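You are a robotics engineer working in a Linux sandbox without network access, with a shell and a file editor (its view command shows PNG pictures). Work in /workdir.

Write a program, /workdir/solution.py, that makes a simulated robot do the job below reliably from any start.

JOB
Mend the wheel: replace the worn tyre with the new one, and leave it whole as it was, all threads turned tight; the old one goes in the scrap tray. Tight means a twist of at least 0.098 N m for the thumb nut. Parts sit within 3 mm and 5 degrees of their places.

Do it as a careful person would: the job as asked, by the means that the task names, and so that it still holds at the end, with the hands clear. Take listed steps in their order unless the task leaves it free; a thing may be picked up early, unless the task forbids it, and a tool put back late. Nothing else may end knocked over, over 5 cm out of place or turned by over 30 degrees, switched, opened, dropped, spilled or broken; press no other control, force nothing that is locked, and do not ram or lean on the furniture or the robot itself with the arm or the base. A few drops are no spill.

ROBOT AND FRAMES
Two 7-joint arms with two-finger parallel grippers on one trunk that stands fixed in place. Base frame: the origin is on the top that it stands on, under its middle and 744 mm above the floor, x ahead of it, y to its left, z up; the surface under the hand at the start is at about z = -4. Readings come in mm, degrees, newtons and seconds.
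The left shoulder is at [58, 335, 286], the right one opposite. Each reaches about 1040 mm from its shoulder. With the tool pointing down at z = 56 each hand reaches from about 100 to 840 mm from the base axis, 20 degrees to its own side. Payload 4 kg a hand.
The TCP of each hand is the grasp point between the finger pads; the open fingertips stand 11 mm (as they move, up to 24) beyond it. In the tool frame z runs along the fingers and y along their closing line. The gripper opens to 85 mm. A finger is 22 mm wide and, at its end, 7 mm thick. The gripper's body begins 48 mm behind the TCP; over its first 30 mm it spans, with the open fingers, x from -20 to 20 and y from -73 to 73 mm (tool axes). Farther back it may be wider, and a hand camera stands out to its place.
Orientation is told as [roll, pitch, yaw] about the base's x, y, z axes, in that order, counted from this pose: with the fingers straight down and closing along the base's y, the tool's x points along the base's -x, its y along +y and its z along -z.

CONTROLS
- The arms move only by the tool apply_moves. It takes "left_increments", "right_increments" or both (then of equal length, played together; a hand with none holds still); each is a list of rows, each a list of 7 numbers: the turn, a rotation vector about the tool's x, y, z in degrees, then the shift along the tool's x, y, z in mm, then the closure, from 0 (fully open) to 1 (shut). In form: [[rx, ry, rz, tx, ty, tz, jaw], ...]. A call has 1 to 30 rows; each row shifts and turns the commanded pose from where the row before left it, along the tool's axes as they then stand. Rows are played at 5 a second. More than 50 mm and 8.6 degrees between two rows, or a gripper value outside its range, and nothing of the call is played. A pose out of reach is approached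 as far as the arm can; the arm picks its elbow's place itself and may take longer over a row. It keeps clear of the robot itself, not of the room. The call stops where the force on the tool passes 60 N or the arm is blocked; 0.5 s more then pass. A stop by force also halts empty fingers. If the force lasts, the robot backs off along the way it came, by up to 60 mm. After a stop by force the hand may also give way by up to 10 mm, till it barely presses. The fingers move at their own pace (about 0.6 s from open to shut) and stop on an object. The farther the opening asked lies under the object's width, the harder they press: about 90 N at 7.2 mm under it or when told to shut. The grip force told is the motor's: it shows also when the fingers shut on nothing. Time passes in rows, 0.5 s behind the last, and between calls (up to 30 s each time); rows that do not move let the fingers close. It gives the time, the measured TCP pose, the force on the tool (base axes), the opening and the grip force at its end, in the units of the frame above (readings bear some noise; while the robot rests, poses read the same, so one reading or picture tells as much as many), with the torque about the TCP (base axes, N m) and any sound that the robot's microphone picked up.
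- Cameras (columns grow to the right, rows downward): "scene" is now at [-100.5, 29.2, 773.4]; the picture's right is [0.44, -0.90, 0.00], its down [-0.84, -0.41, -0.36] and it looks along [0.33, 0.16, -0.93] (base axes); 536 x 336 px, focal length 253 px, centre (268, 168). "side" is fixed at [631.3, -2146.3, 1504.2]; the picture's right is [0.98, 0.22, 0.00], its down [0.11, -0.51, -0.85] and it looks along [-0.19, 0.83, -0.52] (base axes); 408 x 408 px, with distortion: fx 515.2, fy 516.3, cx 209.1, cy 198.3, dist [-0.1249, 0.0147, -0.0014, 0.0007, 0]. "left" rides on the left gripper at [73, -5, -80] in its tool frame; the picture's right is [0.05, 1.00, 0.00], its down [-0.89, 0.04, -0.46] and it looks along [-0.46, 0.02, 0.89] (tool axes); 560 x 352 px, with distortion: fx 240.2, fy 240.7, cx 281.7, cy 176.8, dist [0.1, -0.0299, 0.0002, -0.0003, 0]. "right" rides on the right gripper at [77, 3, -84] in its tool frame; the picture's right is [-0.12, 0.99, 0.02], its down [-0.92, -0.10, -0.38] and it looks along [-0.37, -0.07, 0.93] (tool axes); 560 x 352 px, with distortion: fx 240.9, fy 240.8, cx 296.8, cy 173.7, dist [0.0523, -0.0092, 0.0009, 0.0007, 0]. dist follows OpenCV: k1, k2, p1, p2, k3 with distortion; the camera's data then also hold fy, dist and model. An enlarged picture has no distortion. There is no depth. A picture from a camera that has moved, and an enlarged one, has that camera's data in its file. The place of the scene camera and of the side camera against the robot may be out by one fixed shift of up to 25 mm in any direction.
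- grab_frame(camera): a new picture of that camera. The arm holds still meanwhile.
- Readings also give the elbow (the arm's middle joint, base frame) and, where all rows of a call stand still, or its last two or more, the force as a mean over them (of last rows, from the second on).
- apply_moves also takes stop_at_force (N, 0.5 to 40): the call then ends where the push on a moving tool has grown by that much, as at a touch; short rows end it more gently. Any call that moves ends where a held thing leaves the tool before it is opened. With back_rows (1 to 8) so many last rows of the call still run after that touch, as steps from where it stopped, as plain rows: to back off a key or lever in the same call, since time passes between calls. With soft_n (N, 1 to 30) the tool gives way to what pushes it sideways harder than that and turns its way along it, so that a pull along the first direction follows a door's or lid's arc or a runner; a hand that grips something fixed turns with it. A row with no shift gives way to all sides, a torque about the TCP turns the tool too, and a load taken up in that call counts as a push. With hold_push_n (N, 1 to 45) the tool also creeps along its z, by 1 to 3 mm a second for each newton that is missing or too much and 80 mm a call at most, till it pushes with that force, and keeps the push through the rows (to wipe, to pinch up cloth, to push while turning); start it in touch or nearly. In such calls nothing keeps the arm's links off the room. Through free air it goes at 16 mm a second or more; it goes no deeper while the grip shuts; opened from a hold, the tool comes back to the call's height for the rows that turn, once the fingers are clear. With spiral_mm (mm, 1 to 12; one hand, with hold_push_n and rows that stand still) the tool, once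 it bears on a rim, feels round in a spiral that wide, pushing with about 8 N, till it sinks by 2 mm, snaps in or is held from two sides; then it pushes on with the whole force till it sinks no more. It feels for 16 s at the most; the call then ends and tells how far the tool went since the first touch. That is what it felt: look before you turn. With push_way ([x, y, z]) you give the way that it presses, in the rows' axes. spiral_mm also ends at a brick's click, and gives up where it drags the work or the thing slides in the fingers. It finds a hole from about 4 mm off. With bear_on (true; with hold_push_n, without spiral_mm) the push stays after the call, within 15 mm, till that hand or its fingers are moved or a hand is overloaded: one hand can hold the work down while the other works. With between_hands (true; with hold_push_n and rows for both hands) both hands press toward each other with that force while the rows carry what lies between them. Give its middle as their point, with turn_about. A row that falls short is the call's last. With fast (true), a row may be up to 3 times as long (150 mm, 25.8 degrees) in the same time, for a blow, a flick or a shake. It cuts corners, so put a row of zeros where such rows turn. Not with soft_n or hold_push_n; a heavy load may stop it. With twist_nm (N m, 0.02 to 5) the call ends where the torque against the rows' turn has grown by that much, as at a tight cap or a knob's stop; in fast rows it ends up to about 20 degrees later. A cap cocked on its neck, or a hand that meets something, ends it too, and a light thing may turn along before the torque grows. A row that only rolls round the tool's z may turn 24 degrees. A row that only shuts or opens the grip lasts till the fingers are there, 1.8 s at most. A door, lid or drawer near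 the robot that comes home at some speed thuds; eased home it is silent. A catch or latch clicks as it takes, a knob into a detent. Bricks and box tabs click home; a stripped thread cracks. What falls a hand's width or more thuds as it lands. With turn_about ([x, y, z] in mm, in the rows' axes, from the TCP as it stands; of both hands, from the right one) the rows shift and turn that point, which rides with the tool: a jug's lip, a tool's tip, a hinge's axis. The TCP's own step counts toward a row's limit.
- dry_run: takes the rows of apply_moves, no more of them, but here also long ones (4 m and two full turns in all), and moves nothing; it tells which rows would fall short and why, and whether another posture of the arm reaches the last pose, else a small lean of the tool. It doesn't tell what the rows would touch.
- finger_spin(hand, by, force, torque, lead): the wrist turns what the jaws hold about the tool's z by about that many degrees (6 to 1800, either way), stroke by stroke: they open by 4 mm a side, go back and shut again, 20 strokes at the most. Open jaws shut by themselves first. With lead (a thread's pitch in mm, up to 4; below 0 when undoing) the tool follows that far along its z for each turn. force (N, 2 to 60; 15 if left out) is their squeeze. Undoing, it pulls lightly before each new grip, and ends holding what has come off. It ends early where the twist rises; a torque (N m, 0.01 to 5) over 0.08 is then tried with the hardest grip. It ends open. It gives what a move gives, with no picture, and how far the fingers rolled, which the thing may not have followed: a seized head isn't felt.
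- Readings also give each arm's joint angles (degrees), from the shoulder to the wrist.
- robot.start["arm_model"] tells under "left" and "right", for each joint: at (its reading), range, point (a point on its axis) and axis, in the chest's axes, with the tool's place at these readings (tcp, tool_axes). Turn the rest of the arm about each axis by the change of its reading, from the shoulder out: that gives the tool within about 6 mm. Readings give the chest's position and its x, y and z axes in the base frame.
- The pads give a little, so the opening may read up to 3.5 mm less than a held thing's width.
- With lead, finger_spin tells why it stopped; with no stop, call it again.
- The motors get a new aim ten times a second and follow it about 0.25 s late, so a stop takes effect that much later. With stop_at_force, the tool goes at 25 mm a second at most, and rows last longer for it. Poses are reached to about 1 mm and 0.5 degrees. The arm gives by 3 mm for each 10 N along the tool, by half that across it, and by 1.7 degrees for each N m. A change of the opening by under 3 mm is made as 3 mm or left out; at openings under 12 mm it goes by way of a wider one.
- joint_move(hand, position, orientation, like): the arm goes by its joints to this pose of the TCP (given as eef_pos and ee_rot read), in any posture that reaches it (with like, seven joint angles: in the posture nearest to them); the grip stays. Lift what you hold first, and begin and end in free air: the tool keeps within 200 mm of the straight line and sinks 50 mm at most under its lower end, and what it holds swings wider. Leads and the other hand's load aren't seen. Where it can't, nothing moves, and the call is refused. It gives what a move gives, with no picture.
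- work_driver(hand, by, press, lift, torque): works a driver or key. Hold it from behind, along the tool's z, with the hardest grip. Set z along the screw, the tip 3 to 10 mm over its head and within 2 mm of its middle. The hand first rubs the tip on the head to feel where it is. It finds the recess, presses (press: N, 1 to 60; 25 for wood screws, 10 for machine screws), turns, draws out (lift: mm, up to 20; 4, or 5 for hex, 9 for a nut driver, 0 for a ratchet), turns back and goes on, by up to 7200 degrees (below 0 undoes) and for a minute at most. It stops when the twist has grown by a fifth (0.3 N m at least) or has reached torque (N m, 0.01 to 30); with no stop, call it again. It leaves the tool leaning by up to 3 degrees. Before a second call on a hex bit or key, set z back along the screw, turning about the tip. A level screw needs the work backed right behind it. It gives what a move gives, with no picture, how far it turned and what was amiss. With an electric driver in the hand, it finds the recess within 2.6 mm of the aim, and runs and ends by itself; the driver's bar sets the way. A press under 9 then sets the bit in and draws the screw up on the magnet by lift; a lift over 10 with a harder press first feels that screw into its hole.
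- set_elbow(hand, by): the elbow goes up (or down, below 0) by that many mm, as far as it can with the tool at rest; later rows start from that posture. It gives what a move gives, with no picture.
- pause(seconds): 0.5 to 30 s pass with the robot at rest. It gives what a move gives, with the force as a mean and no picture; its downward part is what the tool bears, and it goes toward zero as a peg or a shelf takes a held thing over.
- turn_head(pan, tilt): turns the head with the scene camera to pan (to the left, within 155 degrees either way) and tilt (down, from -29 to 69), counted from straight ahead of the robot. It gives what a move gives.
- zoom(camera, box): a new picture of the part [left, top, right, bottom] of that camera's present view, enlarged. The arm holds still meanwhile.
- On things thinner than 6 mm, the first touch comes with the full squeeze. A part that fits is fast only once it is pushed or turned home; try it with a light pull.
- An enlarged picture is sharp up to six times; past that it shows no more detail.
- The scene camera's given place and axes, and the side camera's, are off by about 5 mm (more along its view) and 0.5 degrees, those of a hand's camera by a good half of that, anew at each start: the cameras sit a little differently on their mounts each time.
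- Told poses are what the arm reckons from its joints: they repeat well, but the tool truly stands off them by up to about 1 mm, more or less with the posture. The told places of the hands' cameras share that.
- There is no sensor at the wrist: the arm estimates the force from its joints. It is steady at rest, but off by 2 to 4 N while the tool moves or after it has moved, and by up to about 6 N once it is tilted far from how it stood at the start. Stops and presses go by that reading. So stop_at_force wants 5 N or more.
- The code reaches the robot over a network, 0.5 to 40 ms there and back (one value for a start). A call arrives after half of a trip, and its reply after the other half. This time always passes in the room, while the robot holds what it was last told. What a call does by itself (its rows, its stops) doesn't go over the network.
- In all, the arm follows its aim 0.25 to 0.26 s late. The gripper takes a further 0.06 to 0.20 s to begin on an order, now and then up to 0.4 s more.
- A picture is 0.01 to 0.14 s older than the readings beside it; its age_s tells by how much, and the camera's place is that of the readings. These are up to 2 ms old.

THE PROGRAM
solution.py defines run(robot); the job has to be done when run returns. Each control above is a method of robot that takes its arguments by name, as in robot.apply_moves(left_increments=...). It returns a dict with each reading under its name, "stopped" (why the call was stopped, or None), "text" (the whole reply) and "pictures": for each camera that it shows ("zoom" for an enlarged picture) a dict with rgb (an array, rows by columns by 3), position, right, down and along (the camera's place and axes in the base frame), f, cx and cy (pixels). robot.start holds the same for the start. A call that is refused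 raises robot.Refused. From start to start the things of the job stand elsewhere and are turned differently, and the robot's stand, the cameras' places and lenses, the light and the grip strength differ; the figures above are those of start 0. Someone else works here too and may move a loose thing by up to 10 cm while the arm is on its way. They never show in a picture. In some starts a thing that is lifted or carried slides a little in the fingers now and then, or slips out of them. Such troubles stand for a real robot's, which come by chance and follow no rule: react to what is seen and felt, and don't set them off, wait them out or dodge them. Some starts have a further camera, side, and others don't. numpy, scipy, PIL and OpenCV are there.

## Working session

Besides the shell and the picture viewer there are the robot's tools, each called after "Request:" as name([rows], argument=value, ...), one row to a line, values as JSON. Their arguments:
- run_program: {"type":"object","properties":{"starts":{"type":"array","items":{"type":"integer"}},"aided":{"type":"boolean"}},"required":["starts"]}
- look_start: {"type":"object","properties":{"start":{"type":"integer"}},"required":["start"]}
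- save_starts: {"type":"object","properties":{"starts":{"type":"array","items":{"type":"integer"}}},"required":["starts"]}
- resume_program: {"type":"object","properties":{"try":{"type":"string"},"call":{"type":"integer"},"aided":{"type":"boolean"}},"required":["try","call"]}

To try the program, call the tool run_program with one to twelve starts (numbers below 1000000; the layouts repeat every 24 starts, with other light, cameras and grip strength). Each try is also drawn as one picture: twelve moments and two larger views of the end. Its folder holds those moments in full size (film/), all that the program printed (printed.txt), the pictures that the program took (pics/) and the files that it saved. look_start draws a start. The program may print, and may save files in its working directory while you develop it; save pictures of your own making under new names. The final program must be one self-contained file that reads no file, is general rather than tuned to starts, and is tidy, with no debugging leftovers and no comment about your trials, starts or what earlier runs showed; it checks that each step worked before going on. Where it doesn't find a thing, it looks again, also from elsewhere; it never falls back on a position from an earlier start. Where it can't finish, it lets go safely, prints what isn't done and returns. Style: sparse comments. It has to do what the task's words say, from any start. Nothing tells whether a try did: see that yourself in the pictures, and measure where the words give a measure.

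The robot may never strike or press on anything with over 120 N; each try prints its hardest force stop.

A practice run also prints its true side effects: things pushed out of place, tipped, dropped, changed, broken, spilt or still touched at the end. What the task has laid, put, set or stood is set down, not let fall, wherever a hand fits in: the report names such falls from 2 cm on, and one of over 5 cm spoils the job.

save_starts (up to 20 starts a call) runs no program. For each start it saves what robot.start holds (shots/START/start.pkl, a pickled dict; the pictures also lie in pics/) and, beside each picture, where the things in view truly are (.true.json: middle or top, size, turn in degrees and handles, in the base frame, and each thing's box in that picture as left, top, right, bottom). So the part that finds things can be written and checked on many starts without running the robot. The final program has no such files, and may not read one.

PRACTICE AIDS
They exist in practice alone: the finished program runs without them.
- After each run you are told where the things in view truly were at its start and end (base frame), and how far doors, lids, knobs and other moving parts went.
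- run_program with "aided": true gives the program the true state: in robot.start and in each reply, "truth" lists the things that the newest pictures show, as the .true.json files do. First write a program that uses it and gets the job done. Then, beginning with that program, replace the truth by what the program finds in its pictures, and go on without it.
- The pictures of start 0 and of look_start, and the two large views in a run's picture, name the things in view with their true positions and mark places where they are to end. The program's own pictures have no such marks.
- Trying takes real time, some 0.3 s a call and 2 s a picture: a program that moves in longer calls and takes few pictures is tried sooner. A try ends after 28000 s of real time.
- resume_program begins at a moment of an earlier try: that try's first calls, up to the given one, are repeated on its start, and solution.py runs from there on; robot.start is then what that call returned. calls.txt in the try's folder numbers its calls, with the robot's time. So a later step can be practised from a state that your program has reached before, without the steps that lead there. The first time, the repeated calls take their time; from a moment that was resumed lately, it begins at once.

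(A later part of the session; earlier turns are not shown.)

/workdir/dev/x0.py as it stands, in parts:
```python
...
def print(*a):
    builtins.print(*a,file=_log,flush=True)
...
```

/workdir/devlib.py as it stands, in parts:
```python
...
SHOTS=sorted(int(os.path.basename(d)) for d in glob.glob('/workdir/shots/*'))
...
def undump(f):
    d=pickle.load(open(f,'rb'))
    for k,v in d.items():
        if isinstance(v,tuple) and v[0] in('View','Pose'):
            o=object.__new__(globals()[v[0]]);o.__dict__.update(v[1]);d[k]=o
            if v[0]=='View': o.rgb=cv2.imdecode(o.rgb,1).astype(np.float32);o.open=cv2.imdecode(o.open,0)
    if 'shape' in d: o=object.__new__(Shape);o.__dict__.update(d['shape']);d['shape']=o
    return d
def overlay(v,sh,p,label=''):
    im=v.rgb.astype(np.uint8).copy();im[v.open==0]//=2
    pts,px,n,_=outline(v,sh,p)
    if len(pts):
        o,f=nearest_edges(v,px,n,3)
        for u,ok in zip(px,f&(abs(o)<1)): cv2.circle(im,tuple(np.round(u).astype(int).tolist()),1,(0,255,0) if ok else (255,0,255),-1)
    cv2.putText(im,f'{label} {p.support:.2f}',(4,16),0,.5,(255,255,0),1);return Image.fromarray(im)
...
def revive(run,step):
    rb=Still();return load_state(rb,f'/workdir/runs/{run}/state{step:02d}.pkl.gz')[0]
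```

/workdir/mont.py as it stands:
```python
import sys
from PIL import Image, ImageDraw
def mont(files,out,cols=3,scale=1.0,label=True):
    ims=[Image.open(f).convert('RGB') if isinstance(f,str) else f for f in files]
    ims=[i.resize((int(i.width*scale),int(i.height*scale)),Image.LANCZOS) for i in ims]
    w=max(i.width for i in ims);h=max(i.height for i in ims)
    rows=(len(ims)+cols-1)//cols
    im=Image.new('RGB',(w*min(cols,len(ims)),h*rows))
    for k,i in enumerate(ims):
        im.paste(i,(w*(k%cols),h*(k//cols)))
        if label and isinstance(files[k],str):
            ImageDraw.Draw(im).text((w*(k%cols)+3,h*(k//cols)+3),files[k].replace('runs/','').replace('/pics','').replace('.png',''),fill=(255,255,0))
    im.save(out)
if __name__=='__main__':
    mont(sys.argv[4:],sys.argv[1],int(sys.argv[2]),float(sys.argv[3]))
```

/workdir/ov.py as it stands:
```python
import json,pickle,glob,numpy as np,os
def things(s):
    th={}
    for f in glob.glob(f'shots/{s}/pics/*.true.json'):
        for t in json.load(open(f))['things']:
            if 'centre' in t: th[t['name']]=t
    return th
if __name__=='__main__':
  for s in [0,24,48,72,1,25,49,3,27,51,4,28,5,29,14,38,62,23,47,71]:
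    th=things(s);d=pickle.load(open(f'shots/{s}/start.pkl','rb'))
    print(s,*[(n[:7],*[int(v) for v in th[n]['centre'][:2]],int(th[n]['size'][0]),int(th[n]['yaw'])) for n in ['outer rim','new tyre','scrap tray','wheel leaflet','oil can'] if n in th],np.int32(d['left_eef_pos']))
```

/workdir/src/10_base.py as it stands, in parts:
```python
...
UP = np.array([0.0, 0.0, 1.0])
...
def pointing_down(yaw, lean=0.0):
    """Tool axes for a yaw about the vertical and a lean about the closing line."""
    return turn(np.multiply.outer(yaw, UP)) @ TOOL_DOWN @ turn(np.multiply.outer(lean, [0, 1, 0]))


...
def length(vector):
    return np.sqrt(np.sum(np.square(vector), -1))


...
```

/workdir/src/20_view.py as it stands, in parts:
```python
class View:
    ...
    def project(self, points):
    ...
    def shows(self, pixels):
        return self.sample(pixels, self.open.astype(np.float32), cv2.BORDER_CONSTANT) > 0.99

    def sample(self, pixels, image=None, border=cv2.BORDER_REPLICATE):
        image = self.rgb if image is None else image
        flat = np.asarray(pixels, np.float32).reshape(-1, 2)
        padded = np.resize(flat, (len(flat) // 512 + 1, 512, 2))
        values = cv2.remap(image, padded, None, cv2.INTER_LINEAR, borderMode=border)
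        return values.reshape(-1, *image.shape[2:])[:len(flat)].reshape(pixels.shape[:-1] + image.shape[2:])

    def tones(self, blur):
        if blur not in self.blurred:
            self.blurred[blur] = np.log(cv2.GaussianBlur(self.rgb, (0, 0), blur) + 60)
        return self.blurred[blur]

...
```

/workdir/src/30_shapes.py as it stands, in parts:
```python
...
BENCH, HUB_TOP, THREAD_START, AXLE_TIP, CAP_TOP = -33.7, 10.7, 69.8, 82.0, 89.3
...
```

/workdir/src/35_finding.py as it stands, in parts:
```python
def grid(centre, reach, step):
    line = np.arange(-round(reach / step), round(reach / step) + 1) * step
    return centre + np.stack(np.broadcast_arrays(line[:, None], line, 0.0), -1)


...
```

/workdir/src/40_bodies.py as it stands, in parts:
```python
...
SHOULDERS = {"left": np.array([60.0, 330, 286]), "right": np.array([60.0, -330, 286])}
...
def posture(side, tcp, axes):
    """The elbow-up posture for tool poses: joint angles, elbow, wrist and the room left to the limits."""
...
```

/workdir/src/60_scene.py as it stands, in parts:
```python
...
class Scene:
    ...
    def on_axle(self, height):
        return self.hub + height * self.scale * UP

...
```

```bash
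cd /workdir && ls runs | tail -40; cat lg.sh resume.sh build.sh t10.py devlib.py; W=200 ./lg.sh 024 5 all | head -120 | cut -c1-220 | tail -75
```

```text
018_start12
018_start3
018_start4
018_start5
018_start6
018_start7
018_start8
018_start9
019_start8
020_start8
021_start32
021_start56
021_start8
022_start32
022_start56
022_start8
023_start12
023_start7
024_start0
024_start1
024_start10
024_start14
024_start15
024_start16
024_start18
024_start19
024_start20
024_start21
024_start5
024_start9
025_start20
026_start20
027_start20
028_start20
029_start20
030_start20
031_start20
032_start20
033_start20
034_start5
#!/bin/bash
# lg.sh RUN[_startS] [all]   events only, or all calls
for d in /workdir/runs/$(printf %03d ${1%%_*})_start${2:-*}; do echo "== ${d##*/}"
if [ -z "$3" ]; then grep -v '^   \. .*off [0-9]*\( fingers rolled.*strokes: [0-9]*\| stops so far: [0-9]*\)*$' $d/log.txt; else cat $d/log.txt; fi | sed -e 's/play<//; s/  */ /g; s/\[ /[/g; s/\.\([] ]\)/\1/g; s/ stops so far: [0-9]*//; s/hand out of reach, approached as far as the arm can/OOR/; s/stopped in row \([0-9]*\) ([a-z]* hand)/@\1/' | sed "${Q:-s/ q \[[^]]*\] off [0-9]*//}; s/<<genexpr>//" | cut -c1-${W:-200}; done
#!/bin/bash
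# resume.sh RUN_startS STEP : builds a solution.py that goes on from that step; prints the call number
cd /workdir; f=runs/$1/state$(printf %02d $2).pkl.gz
echo "RESUME = '$(base64 -w0 $f)'" > /tmp/resume.py; ./build.sh /tmp/resume.py
python3 -c "import gzip,pickle;print('call',pickle.load(gzip.open('$f'))[1])"
#!/bin/bash
# ./build.sh [extra.py]  -> dev build ; ./build.sh final -> stripped build
cd /workdir
if [ "$1" = final ]; then cat src/*.py | grep -v '# dev$' > solution.py; else cat src/*.py $1 > solution.py; fi
python3 -c "import ast;ast.parse(open('solution.py').read())"
"planning only: a kinematic robot and true vision, on the layouts of the saved shots"
from devlib import *
import time,traceback
class Kin:
    class Refused(Exception): pass
    def __init__(s,st): s.start=st;s.r=dict(st,stopped=None,text='');s.held={}
    def apply_moves(s,**k):
        side='left' if 'left_increments' in k else 'right';r=s.r=dict(s.r)
        p=np.array(r[side+'_eef_pos']);A=Rotation.from_euler('xyz',r[side+'_ee_rot'],degrees=True).as_matrix()@TOOL_DOWN
        for row in k[side+'_increments']: p,A=p+A@row[3:6],A@turn(row[:3])
        r[side+'_eef_pos']=p;r[side+'_ee_rot']=Rotation.from_matrix(A@TOOL_DOWN).as_euler('xyz',degrees=True)
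        r[side+'_opening']=85*(1-row[6]);r[side+'_gripper_force']=50;r[side+'_joint angles']=posture(side,p,A)[0];r['t']+=.2*len(k[side+'_increments'])+.5
        return r
    def __getattr__(s,n): return lambda **k:s.r
Arm.clasp=lambda s,w,f:(s.jaws(w-2),True)[1]
Drum.bore=-np.inf
class Plan(Repair):
    def face(s,p): return s.overviews[3]
    def hand_view(s,*a): return None
    def spot(s,t,*a): return True
    def examine(s,arm,t,pose,*a): return Pose(pose.at,pose.axes,1)
    def check_grasp(s,*a): return True
    def on_wheel(s,t): return False
    def let_go(s,arm,t,z): arm.release(gape(t));arm.move(at_height(arm.aim,z))
    def probe(s,arm,z,force=9,step=3): arm.move(at_height(arm.aim,z+5*(force==7)))
slow=[];_route=Space.route
def route(*a):
    t=time.time();r=_route(*a);slow.append((round(time.time()-t,1),round(float(a[0].path_room(r))) if r is not None else -99));return r
Space.route=route
def trial(path,seed):
    s=int(path.split('start')[1].split('/')[0]);slow.clear()
    rb=Kin(start(s%24));r,_=load_state(rb,path);r.__class__=Plan
    for a in r.arms: rb.r.update({a.side+'_eef_pos':a.tcp,a.side+'_ee_rot':Rotation.from_matrix(a.axes@TOOL_DOWN).as_euler('xyz',degrees=True)});a.reply=rb.r
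    fresh=Repair(rb)
    for o,n in [(r,fresh)]+list(zip(r.arms+r.things,fresh.arms+fresh.things)):
        for k,v in n.__dict__.items(): o.__dict__.setdefault(k,v)
    rng=np.random.default_rng(seed);moved=''
    if seed:
        t=(r.new,r.tray)[seed%3==0]
        for _ in range(200):
            at=t.pose.at+heading(rng.uniform(0,360))*rng.uniform(50,100);rad=min(t.shape.radius,100)
            if r.bench.margin(at)>rad and all(b.distance(at+UP)>rad+5 for b in MAST[:1]+COLUMNS+r.fixtures+r.wheel_bodies()+[o.body() for o in r.loose([t])]): t.pose.at=at;moved=f'{t.name}{at[:2].round()}';break
    notes=[];t0=time.time()
    def lg(*a):
        if a[0]=='TROUBLE': notes.append(str(a[1]))
        if a[0]=='hold' and 'tyre' in a[1]: notes.append(f'{a[1][0]}:{a[2][0]}{a[3]:.0f}')
        if VERBOSE: print(*a)
    globals()['log']=lg;import devlib;devlib.log=lg
    try:
        for t in (r.cap,r.nut,r.spacer,r.rim): r.shift(t,r.lay_aside)
        r.shift(r.worn,r.scrap)
        for t in (r.new,r.rim,r.spacer,r.nut,r.cap): r.shift(t,r.mount)
        r.rest(r.fitter);res='ok'
    except Stuck as e: res='FAIL '+str(e)
    print(s,seed,moved,res,round(time.time()-t0),'s; slowest',max(slow)[0],'tight',sorted(x[1] for x in slow)[:2],*notes[:7],flush=True)
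Plan.unscrew=lambda s:s.pick(s.nut,s.fitter,0.0,planned_grasp(s.nut,0,1))
if __name__=='__main__':
    VERBOSE=os.environ.get('V')
    for s in sys.argv[2:]:
        f=sorted(glob.glob(f'runs/*_start{s}/state01.pkl.gz'))
        for seed in sys.argv[1].split(','):
            if f: trial(f[-1],int(seed))
import glob,json,os,sys,pickle
import numpy as np
from PIL import Image
np.set_printoptions(precision=2,suppress=True,linewidth=170)
for _f in sorted(glob.glob('/workdir/src/*.py')):
    exec(compile(open(_f).read(),_f,'exec'))
from mont import mont
def load(f):
    p=json.load(open(f[:-3]+'json'));p['rgb']=np.array(Image.open(f).convert('RGB'));return p
def pics(run,pat='*'):
    return sorted(glob.glob(f'/workdir/runs/{run:03d}_*/pics/{pat}.png'),key=lambda f:(int(os.path.basename(f).split('_')[0]),f))
def draw(v,pts,k=2,col=(0,255,0),im=None):
    if im is None: im=cv2.resize(v.rgb.astype(np.uint8),None,fx=k,fy=k,interpolation=cv2.INTER_CUBIC)
    for u in v.project(pts).reshape(-1,2):
        x,y=np.round((u+.5)*k-.5).astype(int)
        if 0<=x<im.shape[1] and 0<=y<im.shape[0]: im[y,x]=col
    return im
SHOTS=sorted(int(os.path.basename(d)) for d in glob.glob('/workdir/shots/*'))
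from ov import things
def start(s): return pickle.load(open(f'/workdir/shots/{s}/start.pkl','rb'))
def log(*a):
    with np.printoptions(precision=1, suppress=True, linewidth=200):
        if VERBOSE: print(*[round(float(x), 2) if isinstance(x, (float, np.floating)) else x for x in a])
def log_reply(a): pass
VERBOSE=False
def undump(f):
    d=pickle.load(open(f,'rb'))
    for k,v in d.items():
        if isinstance(v,tuple) and v[0] in('View','Pose'):
            o=object.__new__(globals()[v[0]]);o.__dict__.update(v[1]);d[k]=o
            if v[0]=='View': o.rgb=cv2.imdecode(o.rgb,1).astype(np.float32);o.open=cv2.imdecode(o.open,0)
    if 'shape' in d: o=object.__new__(Shape);o.__dict__.update(d['shape']);d['shape']=o
    return d
def overlay(v,sh,p,label=''):
    im=v.rgb.astype(np.uint8).copy();im[v.open==0]//=2
    pts,px,n,_=outline(v,sh,p)
    if len(pts):
        o,f=nearest_edges(v,px,n,3)
        for u,ok in zip(px,f&(abs(o)<1)): cv2.circle(im,tuple(np.round(u).astype(int).tolist()),1,(0,255,0) if ok else (255,0,255),-1)
    cv2.putText(im,f'{label} {p.support:.2f}',(4,16),0,.5,(255,255,0),1);return Image.fromarray(im)
class Still:
    "a robot that only hands out a saved picture"
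    class Refused(Exception): pass
    def grab_frame(s,camera): return {'pictures':{camera:s.picture}}
def revive(run,step):
    rb=Still();return load_state(rb,f'/workdir/runs/{run}/state{step:02d}.pkl.gz')[0]
== 020_start5cat: /workdir/runs/020_start5/log.txt: No such file or directory
```

```bash
cd /workdir && W=200 ./lg.sh 24 5 all | head -120 | cut -c1-220 | tail -60; python3 - <<'E'
from devlib import *
for s in SHOTS:
    if s>=24: continue
    T=things(s)
    print(s, type(T), end=' ')
    break
import inspect; print(inspect.getsource(things))
print(SHOTS)
E
```

```text
  47 l 80.1 move<settle [273 -307.7 125.9] 140 F [-1.1 -0.2 0.6] op 36.9 0.1
  48 l 81.0 jaws<clasp [272.7 -308.1 126.2] 140 F [-2.5 -1.5 1.2] op 18.6 32.1
  49 l 82.5 jaws<clasp [272.7 -308.1 126.2] 140 F [-1.8 -0.1 0.8] op 18.6 52.3
  50 l 83.7 jaws<clasp [272.7 -308.1 126.2] 140 F [-1.4 0 0.9] op 18.6 87.7
  51 l 86.6 move<draw_off [272.8 -308.3 126.1] 140 F [2.1 -12.1 -15.4] op 18.6 87.2
  52 l 87.3 move<let_go [272.7 -308.1 126.1] 140 F [-0.8 0 0.5] op 18.6 87.7
  53 l 88.2 jaws<release [272.7 -308.2 126.3] 140 F [-1.2 0 1 ] op 29.3 0.1
  54 l 89.3 move<let_go [273 -307.8 152.2] 140 F [-1 0.7 -0.1] op 29.3 0.0
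TROUBLE the axle cap does not come off
hold axle cap left 0.0 [0 0 26.7] True
  55 l 90.2 jaws<pick [273 -307.8 152 ] 140 F [-1.3 0.5 -0.1] op 37.2 0.0
route left [273 -308 152 140 0] [273 -308 152 140 0] [273 -308 147 140 0]
  56 l 91.0 move [273 -307.6 146.8] 140 F [-0.6 -1.2 1.2] op 37.2 0.1
examine axle cap [-0.2 -0.1 0 ] 0.84 ERR[-0.3 0.1 0.3] tilt 0.0/0
  58 l 91.8 move<pick [273.1 -307.8 147.3] 140 F [-0.5 -1.1 1.3] op 37.2 0.3
  59 l 93.3 move<probe [272.4 -307.9 125.7] 140 F [1.2 0.1 1.2] op 37.2 0.1
  60 l 94.0 move<settle [272.6 -307.9 125.9] 140 F [0.9 0.1 1.3] op 37.2 0.1
  61 l 95.1 jaws<clasp [272.5 -308 126 ] 140 F [-0.6 0.2 0.7] op 18.6 29.9
  62 l 96.5 jaws<clasp [272.5 -308 125.9] 140 F [-0.3 0.4 0.9] op 18.6 52.6
  63 l 97.7 jaws<clasp [272.5 -308 125.9] 140 F [0 0.5 0.9] op 18.6 87.9
  64 l 100.6 move<draw_off [272.6 -308.2 126 ] 140 F [3.6 -12 -15.6] op 18.6 88.1
  65 l 102.1 move<let_go [272.5 -308 125.9] 140 F [-0.8 0.8 0.1] op 18.6 87.7
  66 l 103.8 jaws<release [272.4 -308.3 126.4] 140 F [-1.3 -0.6 2.2] op 29.3 0.0
  67 l 105.0 move<let_go [273.3 -308.6 151.8] 140 F [-1.2 0 2.2] op 29.3 0.0
TROUBLE the axle cap does not come off
hold axle cap left -12.0 [1 0 28.8] True
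  68 l 106.0 jaws<pick [272.4 -307.7 151.9] 140 F [-0.6 0 1.3] op 37.2 0.0
route left [273 -308 152 140 0] [276 -304 152 222 0] [276 -304 149 222 -12]
  69 l 108.7 move [277 -304 152] -138 F [-0.5 0 1.2] op 37.2 0.1
  70 l 109.8 move [275.8 -304.7 150.3] -137 F [-1.6 -0.5 1.6] op 37.2 0.0
examine axle cap [0.3 -0.6 0 ] 0.82 ERR[-0 -0.5 0.3] tilt 0.0/0
  72 l 110.6 move<pick [276.7 -305.2 148.8] -137 F [-1.2 0.5 1.2] op 37.2 0.1
  73 l 112.1 move<probe [276.5 -304.9 127.2] -137 F [-1.5 0.5 1.5] op 37.2 0.1
  74 l 112.8 move<settle [276.5 -304.7 127.3] -138 F [-1.5 -0.9 1.8] op 37.2 0.2
  75 l 113.9 jaws<clasp [276.8 -305.3 128.2] -138 F [-0.4 -2.7 2 ] op 18.2 30.2
  76 l 115.3 jaws<clasp [276.8 -305.3 128.2] -138 F [-1.1 -1.3 3.9] op 18.2 50.8
  77 l 116.5 jaws<clasp [276.8 -305.3 128.3] -138 F [-0.9 -2.3 1.4] op 18.2 87.6
  78 l 119.6 move<draw_off [277.1 -305.3 128.4] -137 F [2.8 -13.7 -16.3] op 18.2 87.6
  79 l 120.3 move<let_go [277.1 -305.1 128.4] -138 F [-0.5 -2.2 1.3] op 18.2 87.8
  80 l 121.3 jaws<release [277.1 -305.1 128.3] -138 F [-0.9 -1.1 1.6] op 28.9 0.1
  81 l 122.4 move<let_go [276.5 -305.6 154.2] -138 F [-0.4 0.5 1.6] op 28.9 0.7
TROUBLE the axle cap does not come off
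hold axle cap left -12.0 [1 0 28.8] True
  82 l 123.5 jaws<pick [276.5 -305.5 154.1] -138 F [-0.3 0.7 1.4] op 36.9 0.1
route left [277 -305 154 -138 -12] [277 -305 154 -138 -12] [277 -305 149 -138 -12]
  83 l 124.2 move [276.5 -305.6 148.1] -138 F [-0.7 -0.5 2.7] op 36.9 0.1
examine axle cap [0 -0.1 0 ] 0.81 ERR[-0 -0.6 0.3] tilt 0.0/0
  85 l 125.1 move<pick [276.5 -305.1 149.1] -138 F [-0.3 -1 2.5] op 36.9 0.4
  86 l 126.6 move<probe [276.9 -305 127 ] -138 F [-2.2 0 1.5] op 36.9 0.0
  87 l 127.3 move<settle [276.7 -304.9 127.3] -138 F [-2.1 -0.1 1.3] op 36.9 0.1
  88 l 128.2 jaws<clasp [276.8 -305.1 127.4] -138 F [-1.4 -0.6 1.4] op 18.2 30.8
  89 l 129.6 jaws<clasp [276.9 -305.1 127.4] -138 F [-1.7 -0.3 1.3] op 18.2 51.8
  90 l 130.8 jaws<clasp [276.9 -305.1 127.4] -138 F [-1.5 -0.3 1.3] op 18.2 87.5
  91 l 133.7 move<draw_off [276.7 -305.3 127.5] -137 F [2.5 -12.5 -16 ] op 18.2 87.6
  92 l 134.4 move<let_go [276.8 -305.1 127.4] -138 F [-2.5 0 1.6] op 18.2 87.6
  93 l 135.6 jaws<release [276.7 -305.1 127.5] -138 F [-3 0.4 1.5] op 28.9 0.1
  94 l 136.7 move<let_go [276.3 -305.2 153.2] -138 F [-1.5 -0.3 0.5] op 28.9 0.0
TROUBLE the axle cap does not come off
hold axle cap left -22.0 [2.5 0 30.3] True
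  95 l 137.6 jaws<pick [276.3 -305.2 153.2] -138 F [-1.4 -0.2 0.5] op 36.9 0.1
0 <class 'dict'> def things(s):
    th={}
    for f in glob.glob(f'shots/{s}/pics/*.true.json'):
        for t in json.load(open(f))['things']:
            if 'centre' in t: th[t['name']]=t
    return th

[0, 1, 2, 3, 4, 5, 6, 7, 8, 9, 10, 11, 12, 13, 14, 15, 16, 17, 18, 19, 20, 21, 22, 23, 24, 25, 27, 28, 29, 31, 33, 34, 38, 39, 41, 42, 44, 47, 48, 49, 51, 62, 71, 72]
```

```bash
cd /workdir && python3 - <<'E'
from devlib import *
T=things(0); print(list(T))
for s in range(24):
    T=things(s)
    c=np.array(T['axle cap']['centre']) if 'axle cap' in T else None
    if c is None: print(s,'no cap',list(T)); continue
    out=[]
    for side in SHOULDERS:
        d=length((c-SHOULDERS[side])[:2])
        yaws=np.arange(0.,360,5)
        r=posture(side,np.broadcast_to(c+20*UP,(72,3)),pointing_down(yaws))[3]
        out.append(f'{side[0]} {d:.0f} room {r.max():.0f} n{(r>5).sum()}')
    print(s,c,*out)
E
cat dev/e12.py; cat runs/034_start5/printed.txt | head -40
```

```text
['new tyre', 'outer rim', 'reflector ring', 'thumb nut', 'axle cap', 'worn tyre', 'wheel leaflet', 'scrap tray']
0 [121. 184. 105.] l 158 room -26 n0 r 518 room 75 n66
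1 [ 52. 152. 104.] l 178 room -12 n0 r 482 room 75 n66
2 [155. 135. 110.] l 217 room 14 n66 r 475 room 75 n66
3 [118. 191. 109.] l 151 room -29 n0 r 524 room 75 n66
4 [ 104. -127.  104.] l 459 room 75 n67 r 208 room 12 n66
5 [ 273. -308.  106.] l 673 room 43 n66 r 214 room 16 n66
6 [164. -89. 100.] l 432 room 75 n66 r 262 room 41 n66
7 [172.  -2. 104.] l 350 room 73 n66 r 347 room 72 n66
8 [135. 173. 103.] l 174 room -16 n0 r 509 room 75 n66
9 [  87. -185.  103.] l 516 room 75 n66 r 147 room -35 n0
10 [ 83. 145. 104.] l 186 room -5 n0 r 476 room 75 n66
11 no cap ['new tyre', 'outer rim', 'reflector ring', 'thumb nut', 'worn tyre', 'wheel leaflet', 'scrap tray', 'oil can']
12 [ 161. -167.  111.] l 507 room 75 n66 r 192 room 3 n0
13 [171. -48. 109.] l 394 room 75 n66 r 303 room 52 n66
14 [142.  95. 106.] l 249 room 31 n66 r 433 room 75 n66
15 [199. 221. 107.] l 177 room -11 n0 r 568 room 75 n66
16 [195. 205. 102.] l 184 room -8 n0 r 552 room 75 n66
17 [  66. -181.  113.] l 511 room 75 n66 r 149 room -27 n0
18 [154. 189. 108.] l 169 room -16 n0 r 527 room 75 n67
19 [144. 159. 106.] l 191 room -1 n0 r 496 room 75 n67
20 [ 177. -202.  102.] l 545 room 75 n66 r 173 room -17 n0
21 [ 147. -189.  108.] l 526 room 75 n67 r 166 room -18 n0
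22 [ 121. -156.  110.] l 490 room 75 n66 r 184 room -3 n0
23 [192. 222. 103.] l 171 room -18 n0 r 568 room 75 n66
def run(robot):
    robot=Spy(robot)
    robot.start=dict(robot.start,pictures=robot.grab_frame(camera='left')['pictures']);a=Arm(robot,'left');a.width=4
    p=a.tcp.copy()
    for j in range(16):
        a.play(a.rows_to(a.aim+4*UP,a.aim_axes,2));print(4*j+4,a.force,(a.tcp-p).round(1),a.stopped,a.sound)
        if a.sound or a.stopped: break
4 [-0.7 -3.1 -7.1] [0. 0. 0.] None 
8 [ -0.3  -4.  -11.7] [ 0.  -0.1  0. ] None 
12 [  0.5  -6.5 -13.7] [ 0.  -0.1  0. ] None 
16 [  1.   -8.7 -14.5] [ 0.1 -0.1  0. ] None 
20 [  1.7 -10.5 -15. ] [ 0.1 -0.2  0. ] None 
24 [  2.  -11.7 -15.2] [ 0.1 -0.3  0. ] None 
28 [  2.5 -13.4 -15.8] [ 0.1 -0.3  0. ] None 
32 [  2.8 -15.4 -16.6] [ 0.1 -0.4  0. ] None 
36 [-1.5  1.   0.5] [ 0.3 -0.4 -0.1] stopped in row 2 (left hand): the arm was blocked; the commanded pose is now the measured one 
```

```bash
cd /workdir && ls runs/028_start20/*.pkl; W=160 ./lg.sh 24 21 | grep -E "nut height|TROUBLE|STEP" ; W=160 ./lg.sh 24 14 | grep -E "nut height|TROUBLE|STEP|fallen|awkward|adjust|wheel" | head -60; grep -l "_inner\|'inner'" dev/*.py
```

```text
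runs/028_start20/d0008_inner.pkl
runs/028_start20/d0019_inner.pkl
runs/028_start20/d0022_inner.pkl
runs/028_start20/d0024_inner.pkl
runs/028_start20/d0035_inner.pkl
runs/028_start20/d0046_inner.pkl
runs/028_start20/d0049_inner.pkl
runs/028_start20/d0051_inner.pkl
runs/028_start20/d0062_inner.pkl
runs/028_start20/d0075_inner.pkl
runs/028_start20/d0086_inner.pkl
runs/028_start20/d0088_inner.pkl
runs/028_start20/d0090_inner.pkl
runs/028_start20/d0105_inner.pkl
runs/028_start20/d0108_inner.pkl
runs/028_start20/d0110_inner.pkl
runs/028_start20/d0125_inner.pkl
runs/028_start20/d0127_inner.pkl
runs/028_start20/d0129_inner.pkl
runs/028_start20/d0144_inner.pkl
runs/028_start20/d0147_inner.pkl
runs/028_start20/d0149_inner.pkl
runs/028_start20/d0160_inner.pkl
runs/028_start20/d0162_inner.pkl
runs/028_start20/d0164_inner.pkl
runs/028_start20/d0178_inner.pkl
runs/028_start20/d0181_inner.pkl
runs/028_start20/d0183_inner.pkl
runs/028_start20/d0196_inner.pkl
runs/028_start20/d0198_inner.pkl
runs/028_start20/d0200_inner.pkl
runs/028_start20/d0211_inner.pkl
runs/028_start20/d0214_inner.pkl
runs/028_start20/d0216_inner.pkl
STEP find the wheel, the new tyre and the tray call 0 real 0
STEP pull off the axle cap call 51 real 87
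STEP undo the thumb nut call 74 real 119
nut height 66.3 0.82 ERR[0.4 -0.3 2.4] tilt 0.0/0
TROUBLE the thumb nut does not come off
nut height 71.68 0.85 ERR[0.4 -0.3 2.7] tilt 0.0/0
STEP take off the spacer call 166 real 424
STEP take off the outer rim call 190 real 457
STEP put the worn tyre in the scrap tray call 212 real 509
STEP fit the new tyre call 245 real 571
STEP refit the outer rim call 276 real 624
STEP refit the spacer call 300 real 676
STEP refit the thumb nut call 330 real 726
STEP tighten the thumb nut call 359 real 760
nut height 70.99 0.91 ERR[0.4 -0.3 2 ] tilt 0.0/0
nut height 65.36 0.78 ERR[0.4 -0.3 2.4] tilt 0.0/0
nut height 65.48 0.83 ERR[0.4 -0.3 2.5] tilt 0.0/0
TROUBLE the thumb nut does not come off
nut height 71.17 0.85 ERR[0.4 -0.3 2.2] tilt 0.0/0
nut height 70.62 0.84 ERR[0.4 -0.3 1.6] tilt 0.0/0
nut height 64.72 0.8 ERR[0.4 -0.3 1.8] tilt 0.0/0
STEP refit the axle cap call 589 real 1546
STEP press the axle cap home call 621 real 1588
STEP find the wheel, the new tyre and the tray call 0 real 0
wheel [141.9 95.9 36 ] 0.88 28.93 -0.06
wheel [142.6 95.7 33.4] 0.98 28.87 0.04
wheel [141.4 97.3 33.9] 0.98 28.9 0.05
wheel [140.6 95.1 32.8] 0.96 28.95 0.04
adjust [2 -1.4 0 -0.1 0.4 0 141.8 96.3 23 ] 998 0.28
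STEP pull off the axle cap call 49 real 83
STEP undo the thumb nut call 78 real 126
nut height 65.15 0.76 ERR[-0.2 1.3 1.7] tilt 0.0/0
STEP take off the spacer call 147 real 379
STEP take off the outer rim call 172 real 414
STEP put the worn tyre in the scrap tray call 196 real 482
STEP fit the new tyre call 225 real 528
TROUBLE the tyre slipped out of the fingers
fallen new tyre [84.7 484.7 -8.7] 0.96 [84.6 484.5 -9.3] 1.08 ERR[-1.4 -1.5 -1.5] tilt 0.0/0
fallen new tyre [85 486.6 -6.7] 0.95 [84.6 484.5 -9.3] 1.08 ERR[-1.4 -1.5 -1.5] tilt 0.0/0
fallen new tyre [83.7 492 0.9] 0.77 [83.5 485.1 -9.3] 0.68 ERR[-2.5 -0.9 -1.5] tilt 0.0/0
STEP refit the outer rim call 283 real 622
STEP refit the spacer call 324 real 718
STEP refit the thumb nut call 350 real 775
STEP tighten the thumb nut call 377 real 813
nut height 72.22 0.82 ERR[-0.2 1.3 2.8] tilt 0.0/0
nut height 65.32 0.76 ERR[-0.2 1.3 1.9] tilt 0.0/0
nut height 65.42 0.73 ERR[-0.2 1.3 2 ] tilt 0.0/0
TROUBLE the thumb nut does not come off
nut height 71.23 0.76 ERR[-0.2 1.3 1.8] tilt 0.0/0
nut height 71.48 0.82 ERR[-0.2 1.3 2 ] tilt 0.0/0
nut height 65.24 0.78 ERR[-0.2 1.3 1.8] tilt 0.0/0
nut height 65.15 0.78 ERR[-0.2 1.3 1.7] tilt 0.0/0
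nut height 71.6 0.79 ERR[-0.2 1.3 2.1] tilt 0.0/0
nut height 65.21 0.77 ERR[-0.2 1.3 1.8] tilt 0.0/0
nut height 65.02 0.78 ERR[-0.2 1.3 1.6] tilt 0.0/0
nut height 72.05 0.8 ERR[-0.2 1.3 2.6] tilt 0.0/0
nut height 65.23 0.78 ERR[-0.2 1.3 1.8] tilt 0.0/0
nut height 65.22 0.77 ERR[-0.2 1.3 1.8] tilt 0.0/0
TROUBLE the thumb nut does not come off
nut height 71.23 0.76 ERR[-0.2 1.3 1.8] tilt 0.0/0
nut height 71.77 0.82 ERR[-0.2 1.3 2.3] tilt 0.0/0
nut height 65.54 0.75 ERR[-0.2 1.3 2.1] tilt 0.0/0
nut height 65.11 0.77 ERR[-0.2 1.3 1.7] tilt 0.0/0
```

```bash
cd /workdir && for d in runs/01[5-9]* runs/02[1-4]*; do [ -f $d/log.txt ] && echo "$(basename $d) $(grep 'nut height' $d/log.txt | head -4 | sed -E 's/nut height ([0-9.]*) [0-9.]* ERR\[ *([^ ]*) +([^ ]*) +([^] ]*) *\].*/\1(\4)/' | tr '\n' ' ')"; done | awk 'NF>1'
```

```text
016_start2 63.32(0.4) 
017_start0 63.39(-0.7) 
017_start13 62.99(-0.8) 69.21(-1.) 62.72(-1.1) 
017_start17 63.39(-0.1) 68.49(-1.) 69.1(-0.4) 68.22(-1.3) 
017_start2 63.69(0.8) 71.49(0.6) 64.0(1.1) 
018_start0 63.73(-0.4) 70.76(0.2) 72.04(0.4) 
018_start1 62.7(-0.2) 70.72(-0.2) 
018_start10 62.19(-0.7) 70.1(-1.1) 
018_start11 62.71(-0.3) 68.3(-1.) 61.72(-1.3) 
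018_start12 62.52(-1.1) 68.9(-0.9) 62.71(-0.9) 
018_start3 64.05(0.5) 69.39(0.6) 63.15(0.6) 
018_start4 62.54(-0.2) 69.88(-0.4) 70.35(-0.9) 62.56(-0.2) 
018_start6 62.34(-0.9) 70.64(-0.1) 63.36(0.) 
018_start7 63.77(0.5) 69.82(0.1) 70.4(0.7) 63.64(0.3) 
018_start8 63.06(0.3) 70.12(-0.1) 70.61(0.4) 62.69(-0.) 
018_start9 63.97(1.2) 
024_start0 64.73(0.5) 71.17(0.5) 72.73(1.) 63.43(0.2) 
024_start1 65.27(2.1) 71.69(2.5) 73.47(2.3) 65.17(2.) 
024_start10 62.24(-0.9) 70.76(-0.6) 62.46(-0.6) 
024_start14 65.15(1.7) 72.22(2.8) 65.32(1.9) 65.42(2.) 
024_start15 63.63(0.5) 70.06(-0.4) 63.29(0.2) 
024_start16 63.92(1.2) 70.97(0.) 72.28(0.3) 63.6(0.9) 
024_start18 64.1(0.6) 71.26(0.4) 72.4(0.5) 63.98(0.4) 
024_start19 63.36(0.) 71.01(-0.5) 72.72(1.2) 64.13(0.8) 
024_start20 64.16(1.2) 71.27(1.1) 
024_start21 66.3(2.4) 71.68(2.7) 70.99(2.) 65.36(2.4) 
024_start9 63.48(0.5) 69.77(-0.5) 62.69(-0.2) 
```

```bash
cd /workdir && python3 - <<'E'
from devlib import *
fs=sorted(glob.glob('runs/028_start20/d*_inner.pkl'))
ims=[]
for f in fs:
    d=undump(f)
    if f==fs[0]: print(d.keys())
    t=d['truth'];print(f[-14:-10],np.array(t['inner rim']['centre']),t['inner rim'].get('tilt'),np.array(t['worn tyre']['centre']),t['worn tyre'].get('tilt'),d['view'].tcp,d['view'].size)
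E
```

```text
dict_keys(['view', 'truth'])
0008 [ 177. -202.   27.] 0 [ 178. -202.   52.] 0 [ 198.24 -146.46   77.86] [560 352]
0019 [ 177. -201.   42.] 0 [ 178. -202.   51.] 0 [ 198.05 -146.2    77.32] [560 352]
0022 [ 177. -202.   31.] 6 [ 178. -201.   40.] 6 [ 198.91 -142.9    59.56] [560 352]
0024 [ 177. -202.   27.] 0 [ 179. -200.   59.] 7 [ 199.89 -141.41   77.27] [560 352]
0035 [ 177. -202.   27.] 0 [ 178. -202.   52.] 0 [ 197.96 -146.44   77.87] [560 352]
0046 [ 178. -202.   43.] 0 [ 178. -202.   52.] 0 [ 197.62 -145.88   78.03] [560 352]
0049 [ 177. -202.   32.] 4 [ 178. -200.   44.] 7 [ 199.12 -141.54   62.  ] [560 352]
0051 [ 177. -202.   46.] 2 [ 178. -200.   60.] 8 [ 199.83 -141.27   77.64] [560 352]
0062 [ 177. -202.   27.] 0 [ 178. -202.   52.] 0 [ 198.18 -145.82   78.  ] [560 352]
0075 [ 177. -201.   27.] 0 [ 178. -202.   52.] 0 [ 197.88 -146.37   77.92] [560 352]
0086 [ 177. -201.   44.] 0 [ 178. -202.   53.] 0 [ 197.92 -145.91   78.56] [560 352]
0088 [ 177. -202.   48.] 6 [ 178. -201.   57.] 7 [ 199.18 -142.81   75.72] [560 352]
0090 [ 177. -201.   27.] 0 [ 178. -199.   76.] 8 [ 199.35 -140.99   93.61] [560 352]
0105 [ 177. -202.   44.] 0 [ 177. -202.   53.] 0 [ 197.84 -146.31   78.12] [560 352]
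0108 [ 177. -202.   32.] 6 [ 177. -201.   41.] 6 [ 199.15 -142.78   59.26] [560 352]
0110 [ 177. -202.   42.] 5 [ 177. -201.   51.] 5 [ 198.54 -142.84   71.55] [560 352]
0125 [ 177. -202.   43.] 0 [ 177. -202.   52.] 0 [ 198.11 -146.17   77.73] [560 352]
0127 [ 177. -202.   48.] 6 [ 177. -201.   56.] 6 [ 198.93 -142.81   74.74] [560 352]
0129 [ 177. -202.   58.] 5 [ 177. -201.   67.] 5 [ 198.48 -143.02   86.31] [560 352]
0144 [ 177. -202.   42.] 0 [ 177. -202.   51.] 0 [ 197.74 -145.99   77.29] [560 352]
0147 [ 177. -202.   31.] 6 [ 177. -201.   40.] 6 [ 199.34 -142.68   59.53] [560 352]
0149 [ 177. -202.   42.] 5 [ 177. -201.   51.] 5 [ 198.92 -142.8    72.64] [560 352]
0160 [ 177. -201.   43.] 0 [ 177. -201.   52.] 0 [ 198.13 -145.88   77.42] [560 352]
0162 [ 177. -202.   47.] 6 [ 177. -201.   56.] 6 [ 199.04 -142.64   75.53] [560 352]
0164 [ 177. -202.   58.] 5 [ 177. -201.   67.] 5 [ 198.87 -143.04   87.68] [560 352]
0178 [ 177. -201.   42.] 0 [ 177. -201.   51.] 0 [ 198.39 -146.22   77.24] [560 352]
0181 [ 177. -202.   32.] 6 [ 177. -201.   40.] 6 [ 199.14 -142.68   60.03] [560 352]
0183 [ 177. -202.   43.] 5 [ 177. -201.   52.] 5 [ 198.74 -142.75   72.2 ] [560 352]
0196 [ 177. -202.   43.] 0 [ 177. -202.   52.] 0 [ 197.85 -146.28   77.31] [560 352]
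0198 [ 177. -202.   47.] 6 [ 177. -201.   56.] 6 [ 198.57 -142.64   74.77] [560 352]
0200 [ 177. -202.   59.] 5 [ 177. -201.   68.] 5 [ 198.72 -142.68   88.76] [560 352]
0211 [ 178. -201.   43.] 0 [ 178. -202.   52.] 0 [ 198.05 -145.88   77.94] [560 352]
0214 [ 177. -202.   32.] 6 [ 177. -201.   41.] 6 [ 198.89 -142.73   59.66] [560 352]
0216 [ 177. -202.   47.] 4 [ 178. -200.   59.] 7 [ 199.22 -141.62   77.36] [560 352]
```

```bash
cd /workdir && for s in 0 1 9 10; do for r in 018 024; do echo "$r $s $(grep -E '^adjust|^cap touch' runs/${r}_start$s/log.txt | tr -s ' ' | tr '\n' ' ') $(grep -m1 'nut height' runs/${r}_start$s/log.txt| tr -s ' ')"; done; done; for s in 14 15 16 18 19 20 21; do r=024;echo "$r $s $(grep -E '^adjust|^cap touch' runs/${r}_start$s/log.txt | tr -s ' ' | tr '\n' ' ') $(grep -m1 'nut height' runs/${r}_start$s/log.txt| tr -s ' ')"; done; python3 - <<'E'
from devlib import *
ims=[]
for r in ('018_start1','024_start1','024_start21','024_start14'):
    f=sorted(glob.glob(f'runs/{r}/d*_height_*.pkl'))[0];d=undump(f);print(d['view'].tcp,d['view'].eye,d['seen'].at,d['prior'].at,d['truth']['thumb nut']['centre'])
    ims.append(overlay(d['view'],d['shape'],d['seen'],r))
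mont(ims,'/tmp/m.png',2) if True else 0
E
cat mont.py
```

```text
018 0 adjust [ 2.4 -1.2 -0. 0.2 -0. 0. 121.1 184.3 30.9] 939 0.36 cap touch -3.17  nut height 63.73 0.76 ERR[ 0.1 0.3 -0.4] tilt 0.0/0
024 0 adjust [ 2.8 -1.2 -0. 0.1 -0. 0.2 121.2 184.3 30. ] 942 0.34 cap touch -2.6  nut height 64.73 0.75 ERR[0.2 0.3 0.5] tilt 0.0/0
018 1 adjust [ -0.4 0.8 0. 0. -0.2 0.5 51.7 152.1 23.7] 990 0.24 cap touch -0.28  nut height 62.7 0.76 ERR[-0.3 0.1 -0.2] tilt 0.0/0
024 1 adjust [ -0.6 0. 0. -0. 0. 0.1 51.8 152.2 20.7] 1001 0.22 cap touch 1.69  nut height 65.27 0.75 ERR[-0.2 0.2 2.1] tilt 0.0/0
018 9 adjust [ -1.7 0.2 0. 0. -0.1 0. 87.8 -185. 30.5] 946 0.34 cap touch -4.98  nut height 63.97 0.72 ERR[0.8 0. 1.2] tilt 0.0/0
024 9 adjust [ -1.5 -0. 0. -0.1 -0.1 0.1 87.7 -185. 30.7] 946 0.35 cap touch -5.32  nut height 63.48 0.71 ERR[ 0.7 -0. 0.5] tilt 0.0/0
018 10 adjust [ 0.7 2.3 -0. 0.4 -0. -0.2 83.4 144.5 28.6] 958 0.41 cap touch -2.99  nut height 62.19 0.78 ERR[ 0.4 -0.5 -0.7] tilt 0.0/0
024 10 adjust [ 2.4 2. 0. 0.2 -0.3 -0. 83.1 144.7 26. ] 968 0.34 cap touch -1.4  nut height 62.24 0.82 ERR[ 0.1 -0.3 -0.9] tilt 0.0/0
024 14 adjust [ 2. -1.4 0. -0.1 0.4 0. 141.8 96.3 23. ] 998 0.28 cap touch 1.31  nut height 65.15 0.76 ERR[-0.2 1.3 1.7] tilt 0.0/0
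024 15 adjust [ -0.3 1.5 -0. -0.3 0.1 0. 200.3 220.6 30.6] 942 0.3 cap touch -1.1  nut height 63.63 0.81 ERR[ 1.3 -0.4 0.5] tilt 0.0/0
024 16 adjust [ 2.8 -1.4 0. 0.1 -0. 0.1 194.8 204.9 23.3] 965 0.22 cap touch 0.06  nut height 63.92 0.79 ERR[-0.2 -0.1 1.2] tilt 0.0/0
024 18 adjust [ -0.3 -4.7 -0. 0.3 0.2 0.2 153.4 188.9 32.2] 958 0.21 cap touch -3.24  nut height 64.1 0.84 ERR[-0.6 -0.1 0.6] tilt 0.0/0
024 19 adjust [ -0.7 2.3 -0. 0.3 -0. -0.7 143.3 159.3 25. ] 984 0.37 cap touch 0.37  nut height 63.36 0.65 ERR[-0.7 0.3 0. ] tilt 0.0/0
024 20 adjust [ -4. -1.6 0. 0.3 0.1 -0.2 177.5 -201.9 25.7] 961 0.2 cap touch -2.31  nut height 64.16 0.68 ERR[0.5 0.1 1.2] tilt 0.0/0
024 21 adjust [ 3.6 -1.9 0. -0.1 0.3 0.1 147.4 -189.3 27.4] 992 0.19 cap touch -0.14  nut height 66.3 0.82 ERR[ 0.4 -0.3 2.4] tilt 0.0/0
[ 52.62 152.19 139.19] [105.37 211.46 223.02] [ 51.16 152.62  85.48] [ 51.73 152.1   85.48] [52.0, 152.0, 91.0]
[ 52.85 151.91 139.13] [104.57 211.62 225.08] [ 51.85 153.35  89.1 ] [ 51.85 152.24  85.1 ] [52.0, 152.0, 91.0]
[ 147.22 -189.18  144.24] [ 203.57 -246.51  226.85] [ 147.45 -189.57   93.4 ] [ 147.38 -189.3    89.43] [147.0, -189.0, 96.0]
[141.59  97.55 140.62] [212.34 144.36 225.31] [140.56  95.42  86.87] [141.82  96.31  86.87] [142.0, 95.0, 93.0]
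import sys
from PIL import Image, ImageDraw
def mont(files,out,cols=3,scale=1.0,label=True):
    ims=[Image.open(f).convert('RGB') if isinstance(f,str) else f for f in files]
    ims=[i.resize((int(i.width*scale),int(i.height*scale)),Image.LANCZOS) for i in ims]
    w=max(i.width for i in ims);h=max(i.height for i in ims)
    rows=(len(ims)+cols-1)//cols
    im=Image.new('RGB',(w*min(cols,len(ims)),h*rows))
    for k,i in enumerate(ims):
        im.paste(i,(w*(k%cols),h*(k//cols)))
        if label and isinstance(files[k],str):
            ImageDraw.Draw(im).text((w*(k%cols)+3,h*(k//cols)+3),files[k].replace('runs/','').replace('/pics','').replace('.png',''),fill=(255,255,0))
    im.save(out)
if __name__=='__main__':
    mont(sys.argv[4:],sys.argv[1],int(sys.argv[2]),float(sys.argv[3]))
```

```bash
cd /workdir && python3 - <<'E'
from devlib import *
ims=[]
for n in ('0008','0019','0024','0051','0090','0129'):
    d=undump(f'runs/028_start20/d{n}_inner.pkl');ims.append(Image.fromarray(d['view'].rgb.astype(np.uint8)))
mont(ims,'/tmp/m.png',2)
E
```

```text
(no output)
```

View /tmp/m.png

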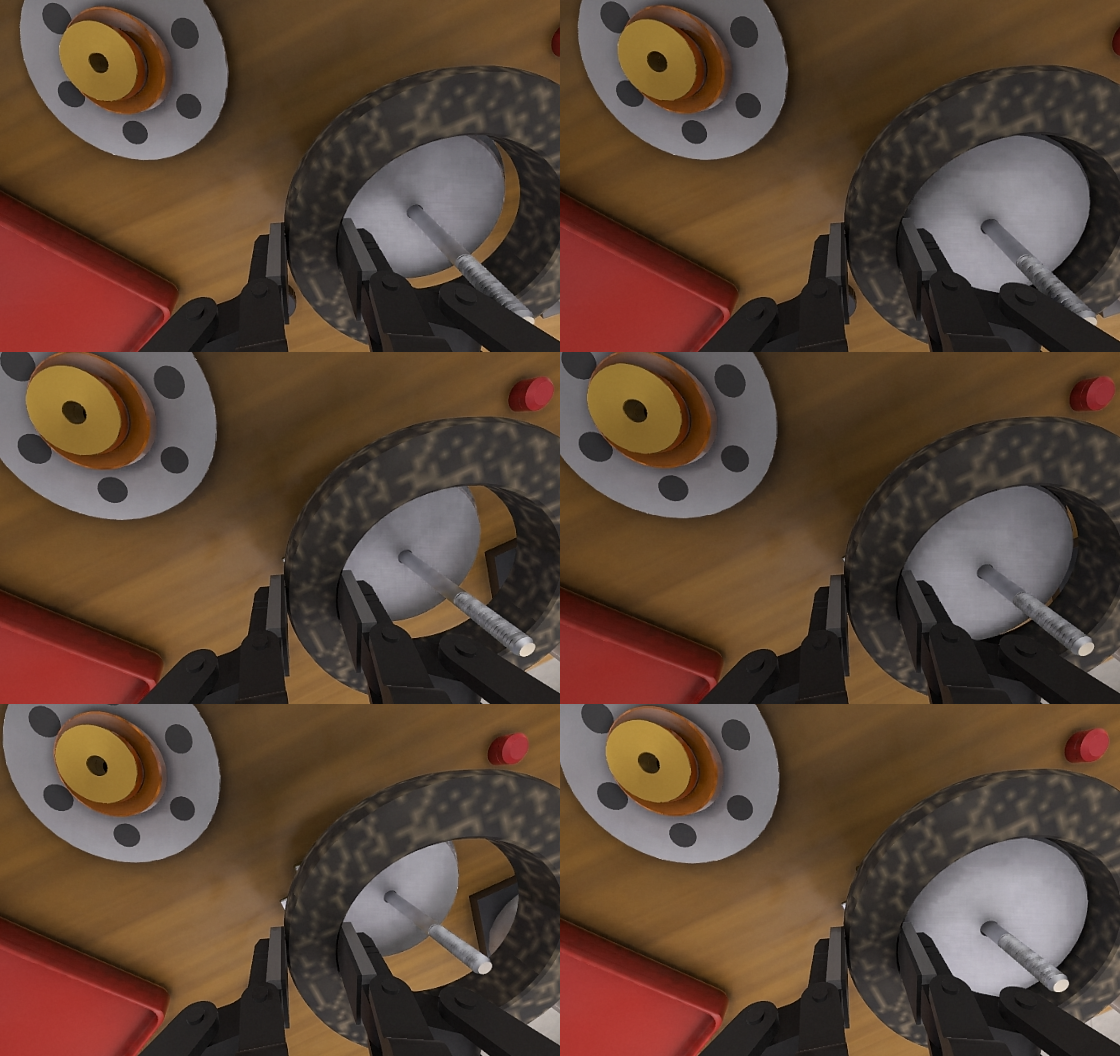

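```bash
cd /workdir && python3 - <<'E'
from devlib import *
def dark(v,foot):
    pts=grid(foot,12,1.0);r=length(pts-foot);px=v.project(pts)
    light=v.sample(px,v.tones(1.5))[...,2]
    return np.percentile(light[(r<12)],60)-np.percentile(light[r<5.5],8), v.shows(px)[r<5.5].mean()
for f in sorted(glob.glob('runs/028_start20/d*_inner.pkl')):
    d=undump(f);t=d['truth'];print(int(t['inner rim']['centre'][2]-27),'%.2f'%dark(d['view'],np.array([177.3,-201.7,23+10.3]))[0],end=' | ')
print()
for f in sorted(glob.glob('runs/0[12][8-9,1-4]_start*/state05.pkl.gz')):
    run=f.split('/')[1]
    try: r=revive(run,5)
    except Exception as e: continue
    fs=sorted(glob.glob(f'runs/{run}/d*_examine_worn_tyre.pkl'))[:1]+sorted(glob.glob(f'runs/{run}/d*_examine_new_tyre.pkl'))[-2:]
    print(run,*['%.2f/%.1f'%dark(undump(g)['view'],r.on_axle(HUB_TOP)) for g in fs])
E
```

```text
0 0.38 | 15 0.05 | 4 0.28 | 0 0.36 | 0 0.40 | 16 0.05 | 5 0.17 | 19 0.03 | 0 0.39 | 0 0.44 | 17 0.05 | 21 0.02 | 0 0.41 | 17 0.04 | 5 0.21 | 15 0.03 | 16 0.05 | 21 0.01 | 31 0.03 | 15 0.05 | 4 0.44 | 15 0.04 | 16 0.05 | 20 0.01 | 31 0.02 | 15 0.05 | 5 0.23 | 16 0.03 | 16 0.05 | 20 0.01 | 32 0.02 | 16 0.05 | 5 0.20 | 20 0.02 | 
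018_start0 0.48/1.0
018_start1 0.20/1.0
018_start10 0.41/1.0 0.04/0.0
018_start11 0.29/1.0 0.33/0.0 0.29/1.0
018_start12 0.46/1.0 0.01/0.0 0.41/1.0
018_start3 0.32/1.0 0.00/0.0 0.32/1.0
018_start4 0.45/1.0 0.00/0.0 0.43/1.0
018_start6 0.33/1.0 0.00/0.0 0.40/1.0
018_start7 0.30/1.0 0.05/0.0 0.29/1.0
018_start8 0.28/1.0 0.00/0.0 0.35/1.0
024_start0 0.50/1.0 0.46/1.0 0.46/1.0
024_start1 0.22/1.0 0.30/1.0 0.24/1.0
024_start10 0.43/1.0 0.40/1.0 0.47/1.0
024_start14 0.38/1.0 0.21/1.0 0.24/1.0
024_start15 0.50/1.0 0.49/1.0 0.54/1.0
024_start16 0.34/1.0 0.40/1.0 0.43/1.0
024_start18 0.46/1.0 0.39/1.0 0.44/1.0
024_start19 0.43/1.0 0.37/1.0 0.45/1.0
024_start20 0.48/1.0 0.34/1.0 0.30/1.0
024_start21 0.40/1.0 0.48/1.0 0.45/1.0
024_start9 0.51/1.0 0.52/1.0 0.52/1.0
```

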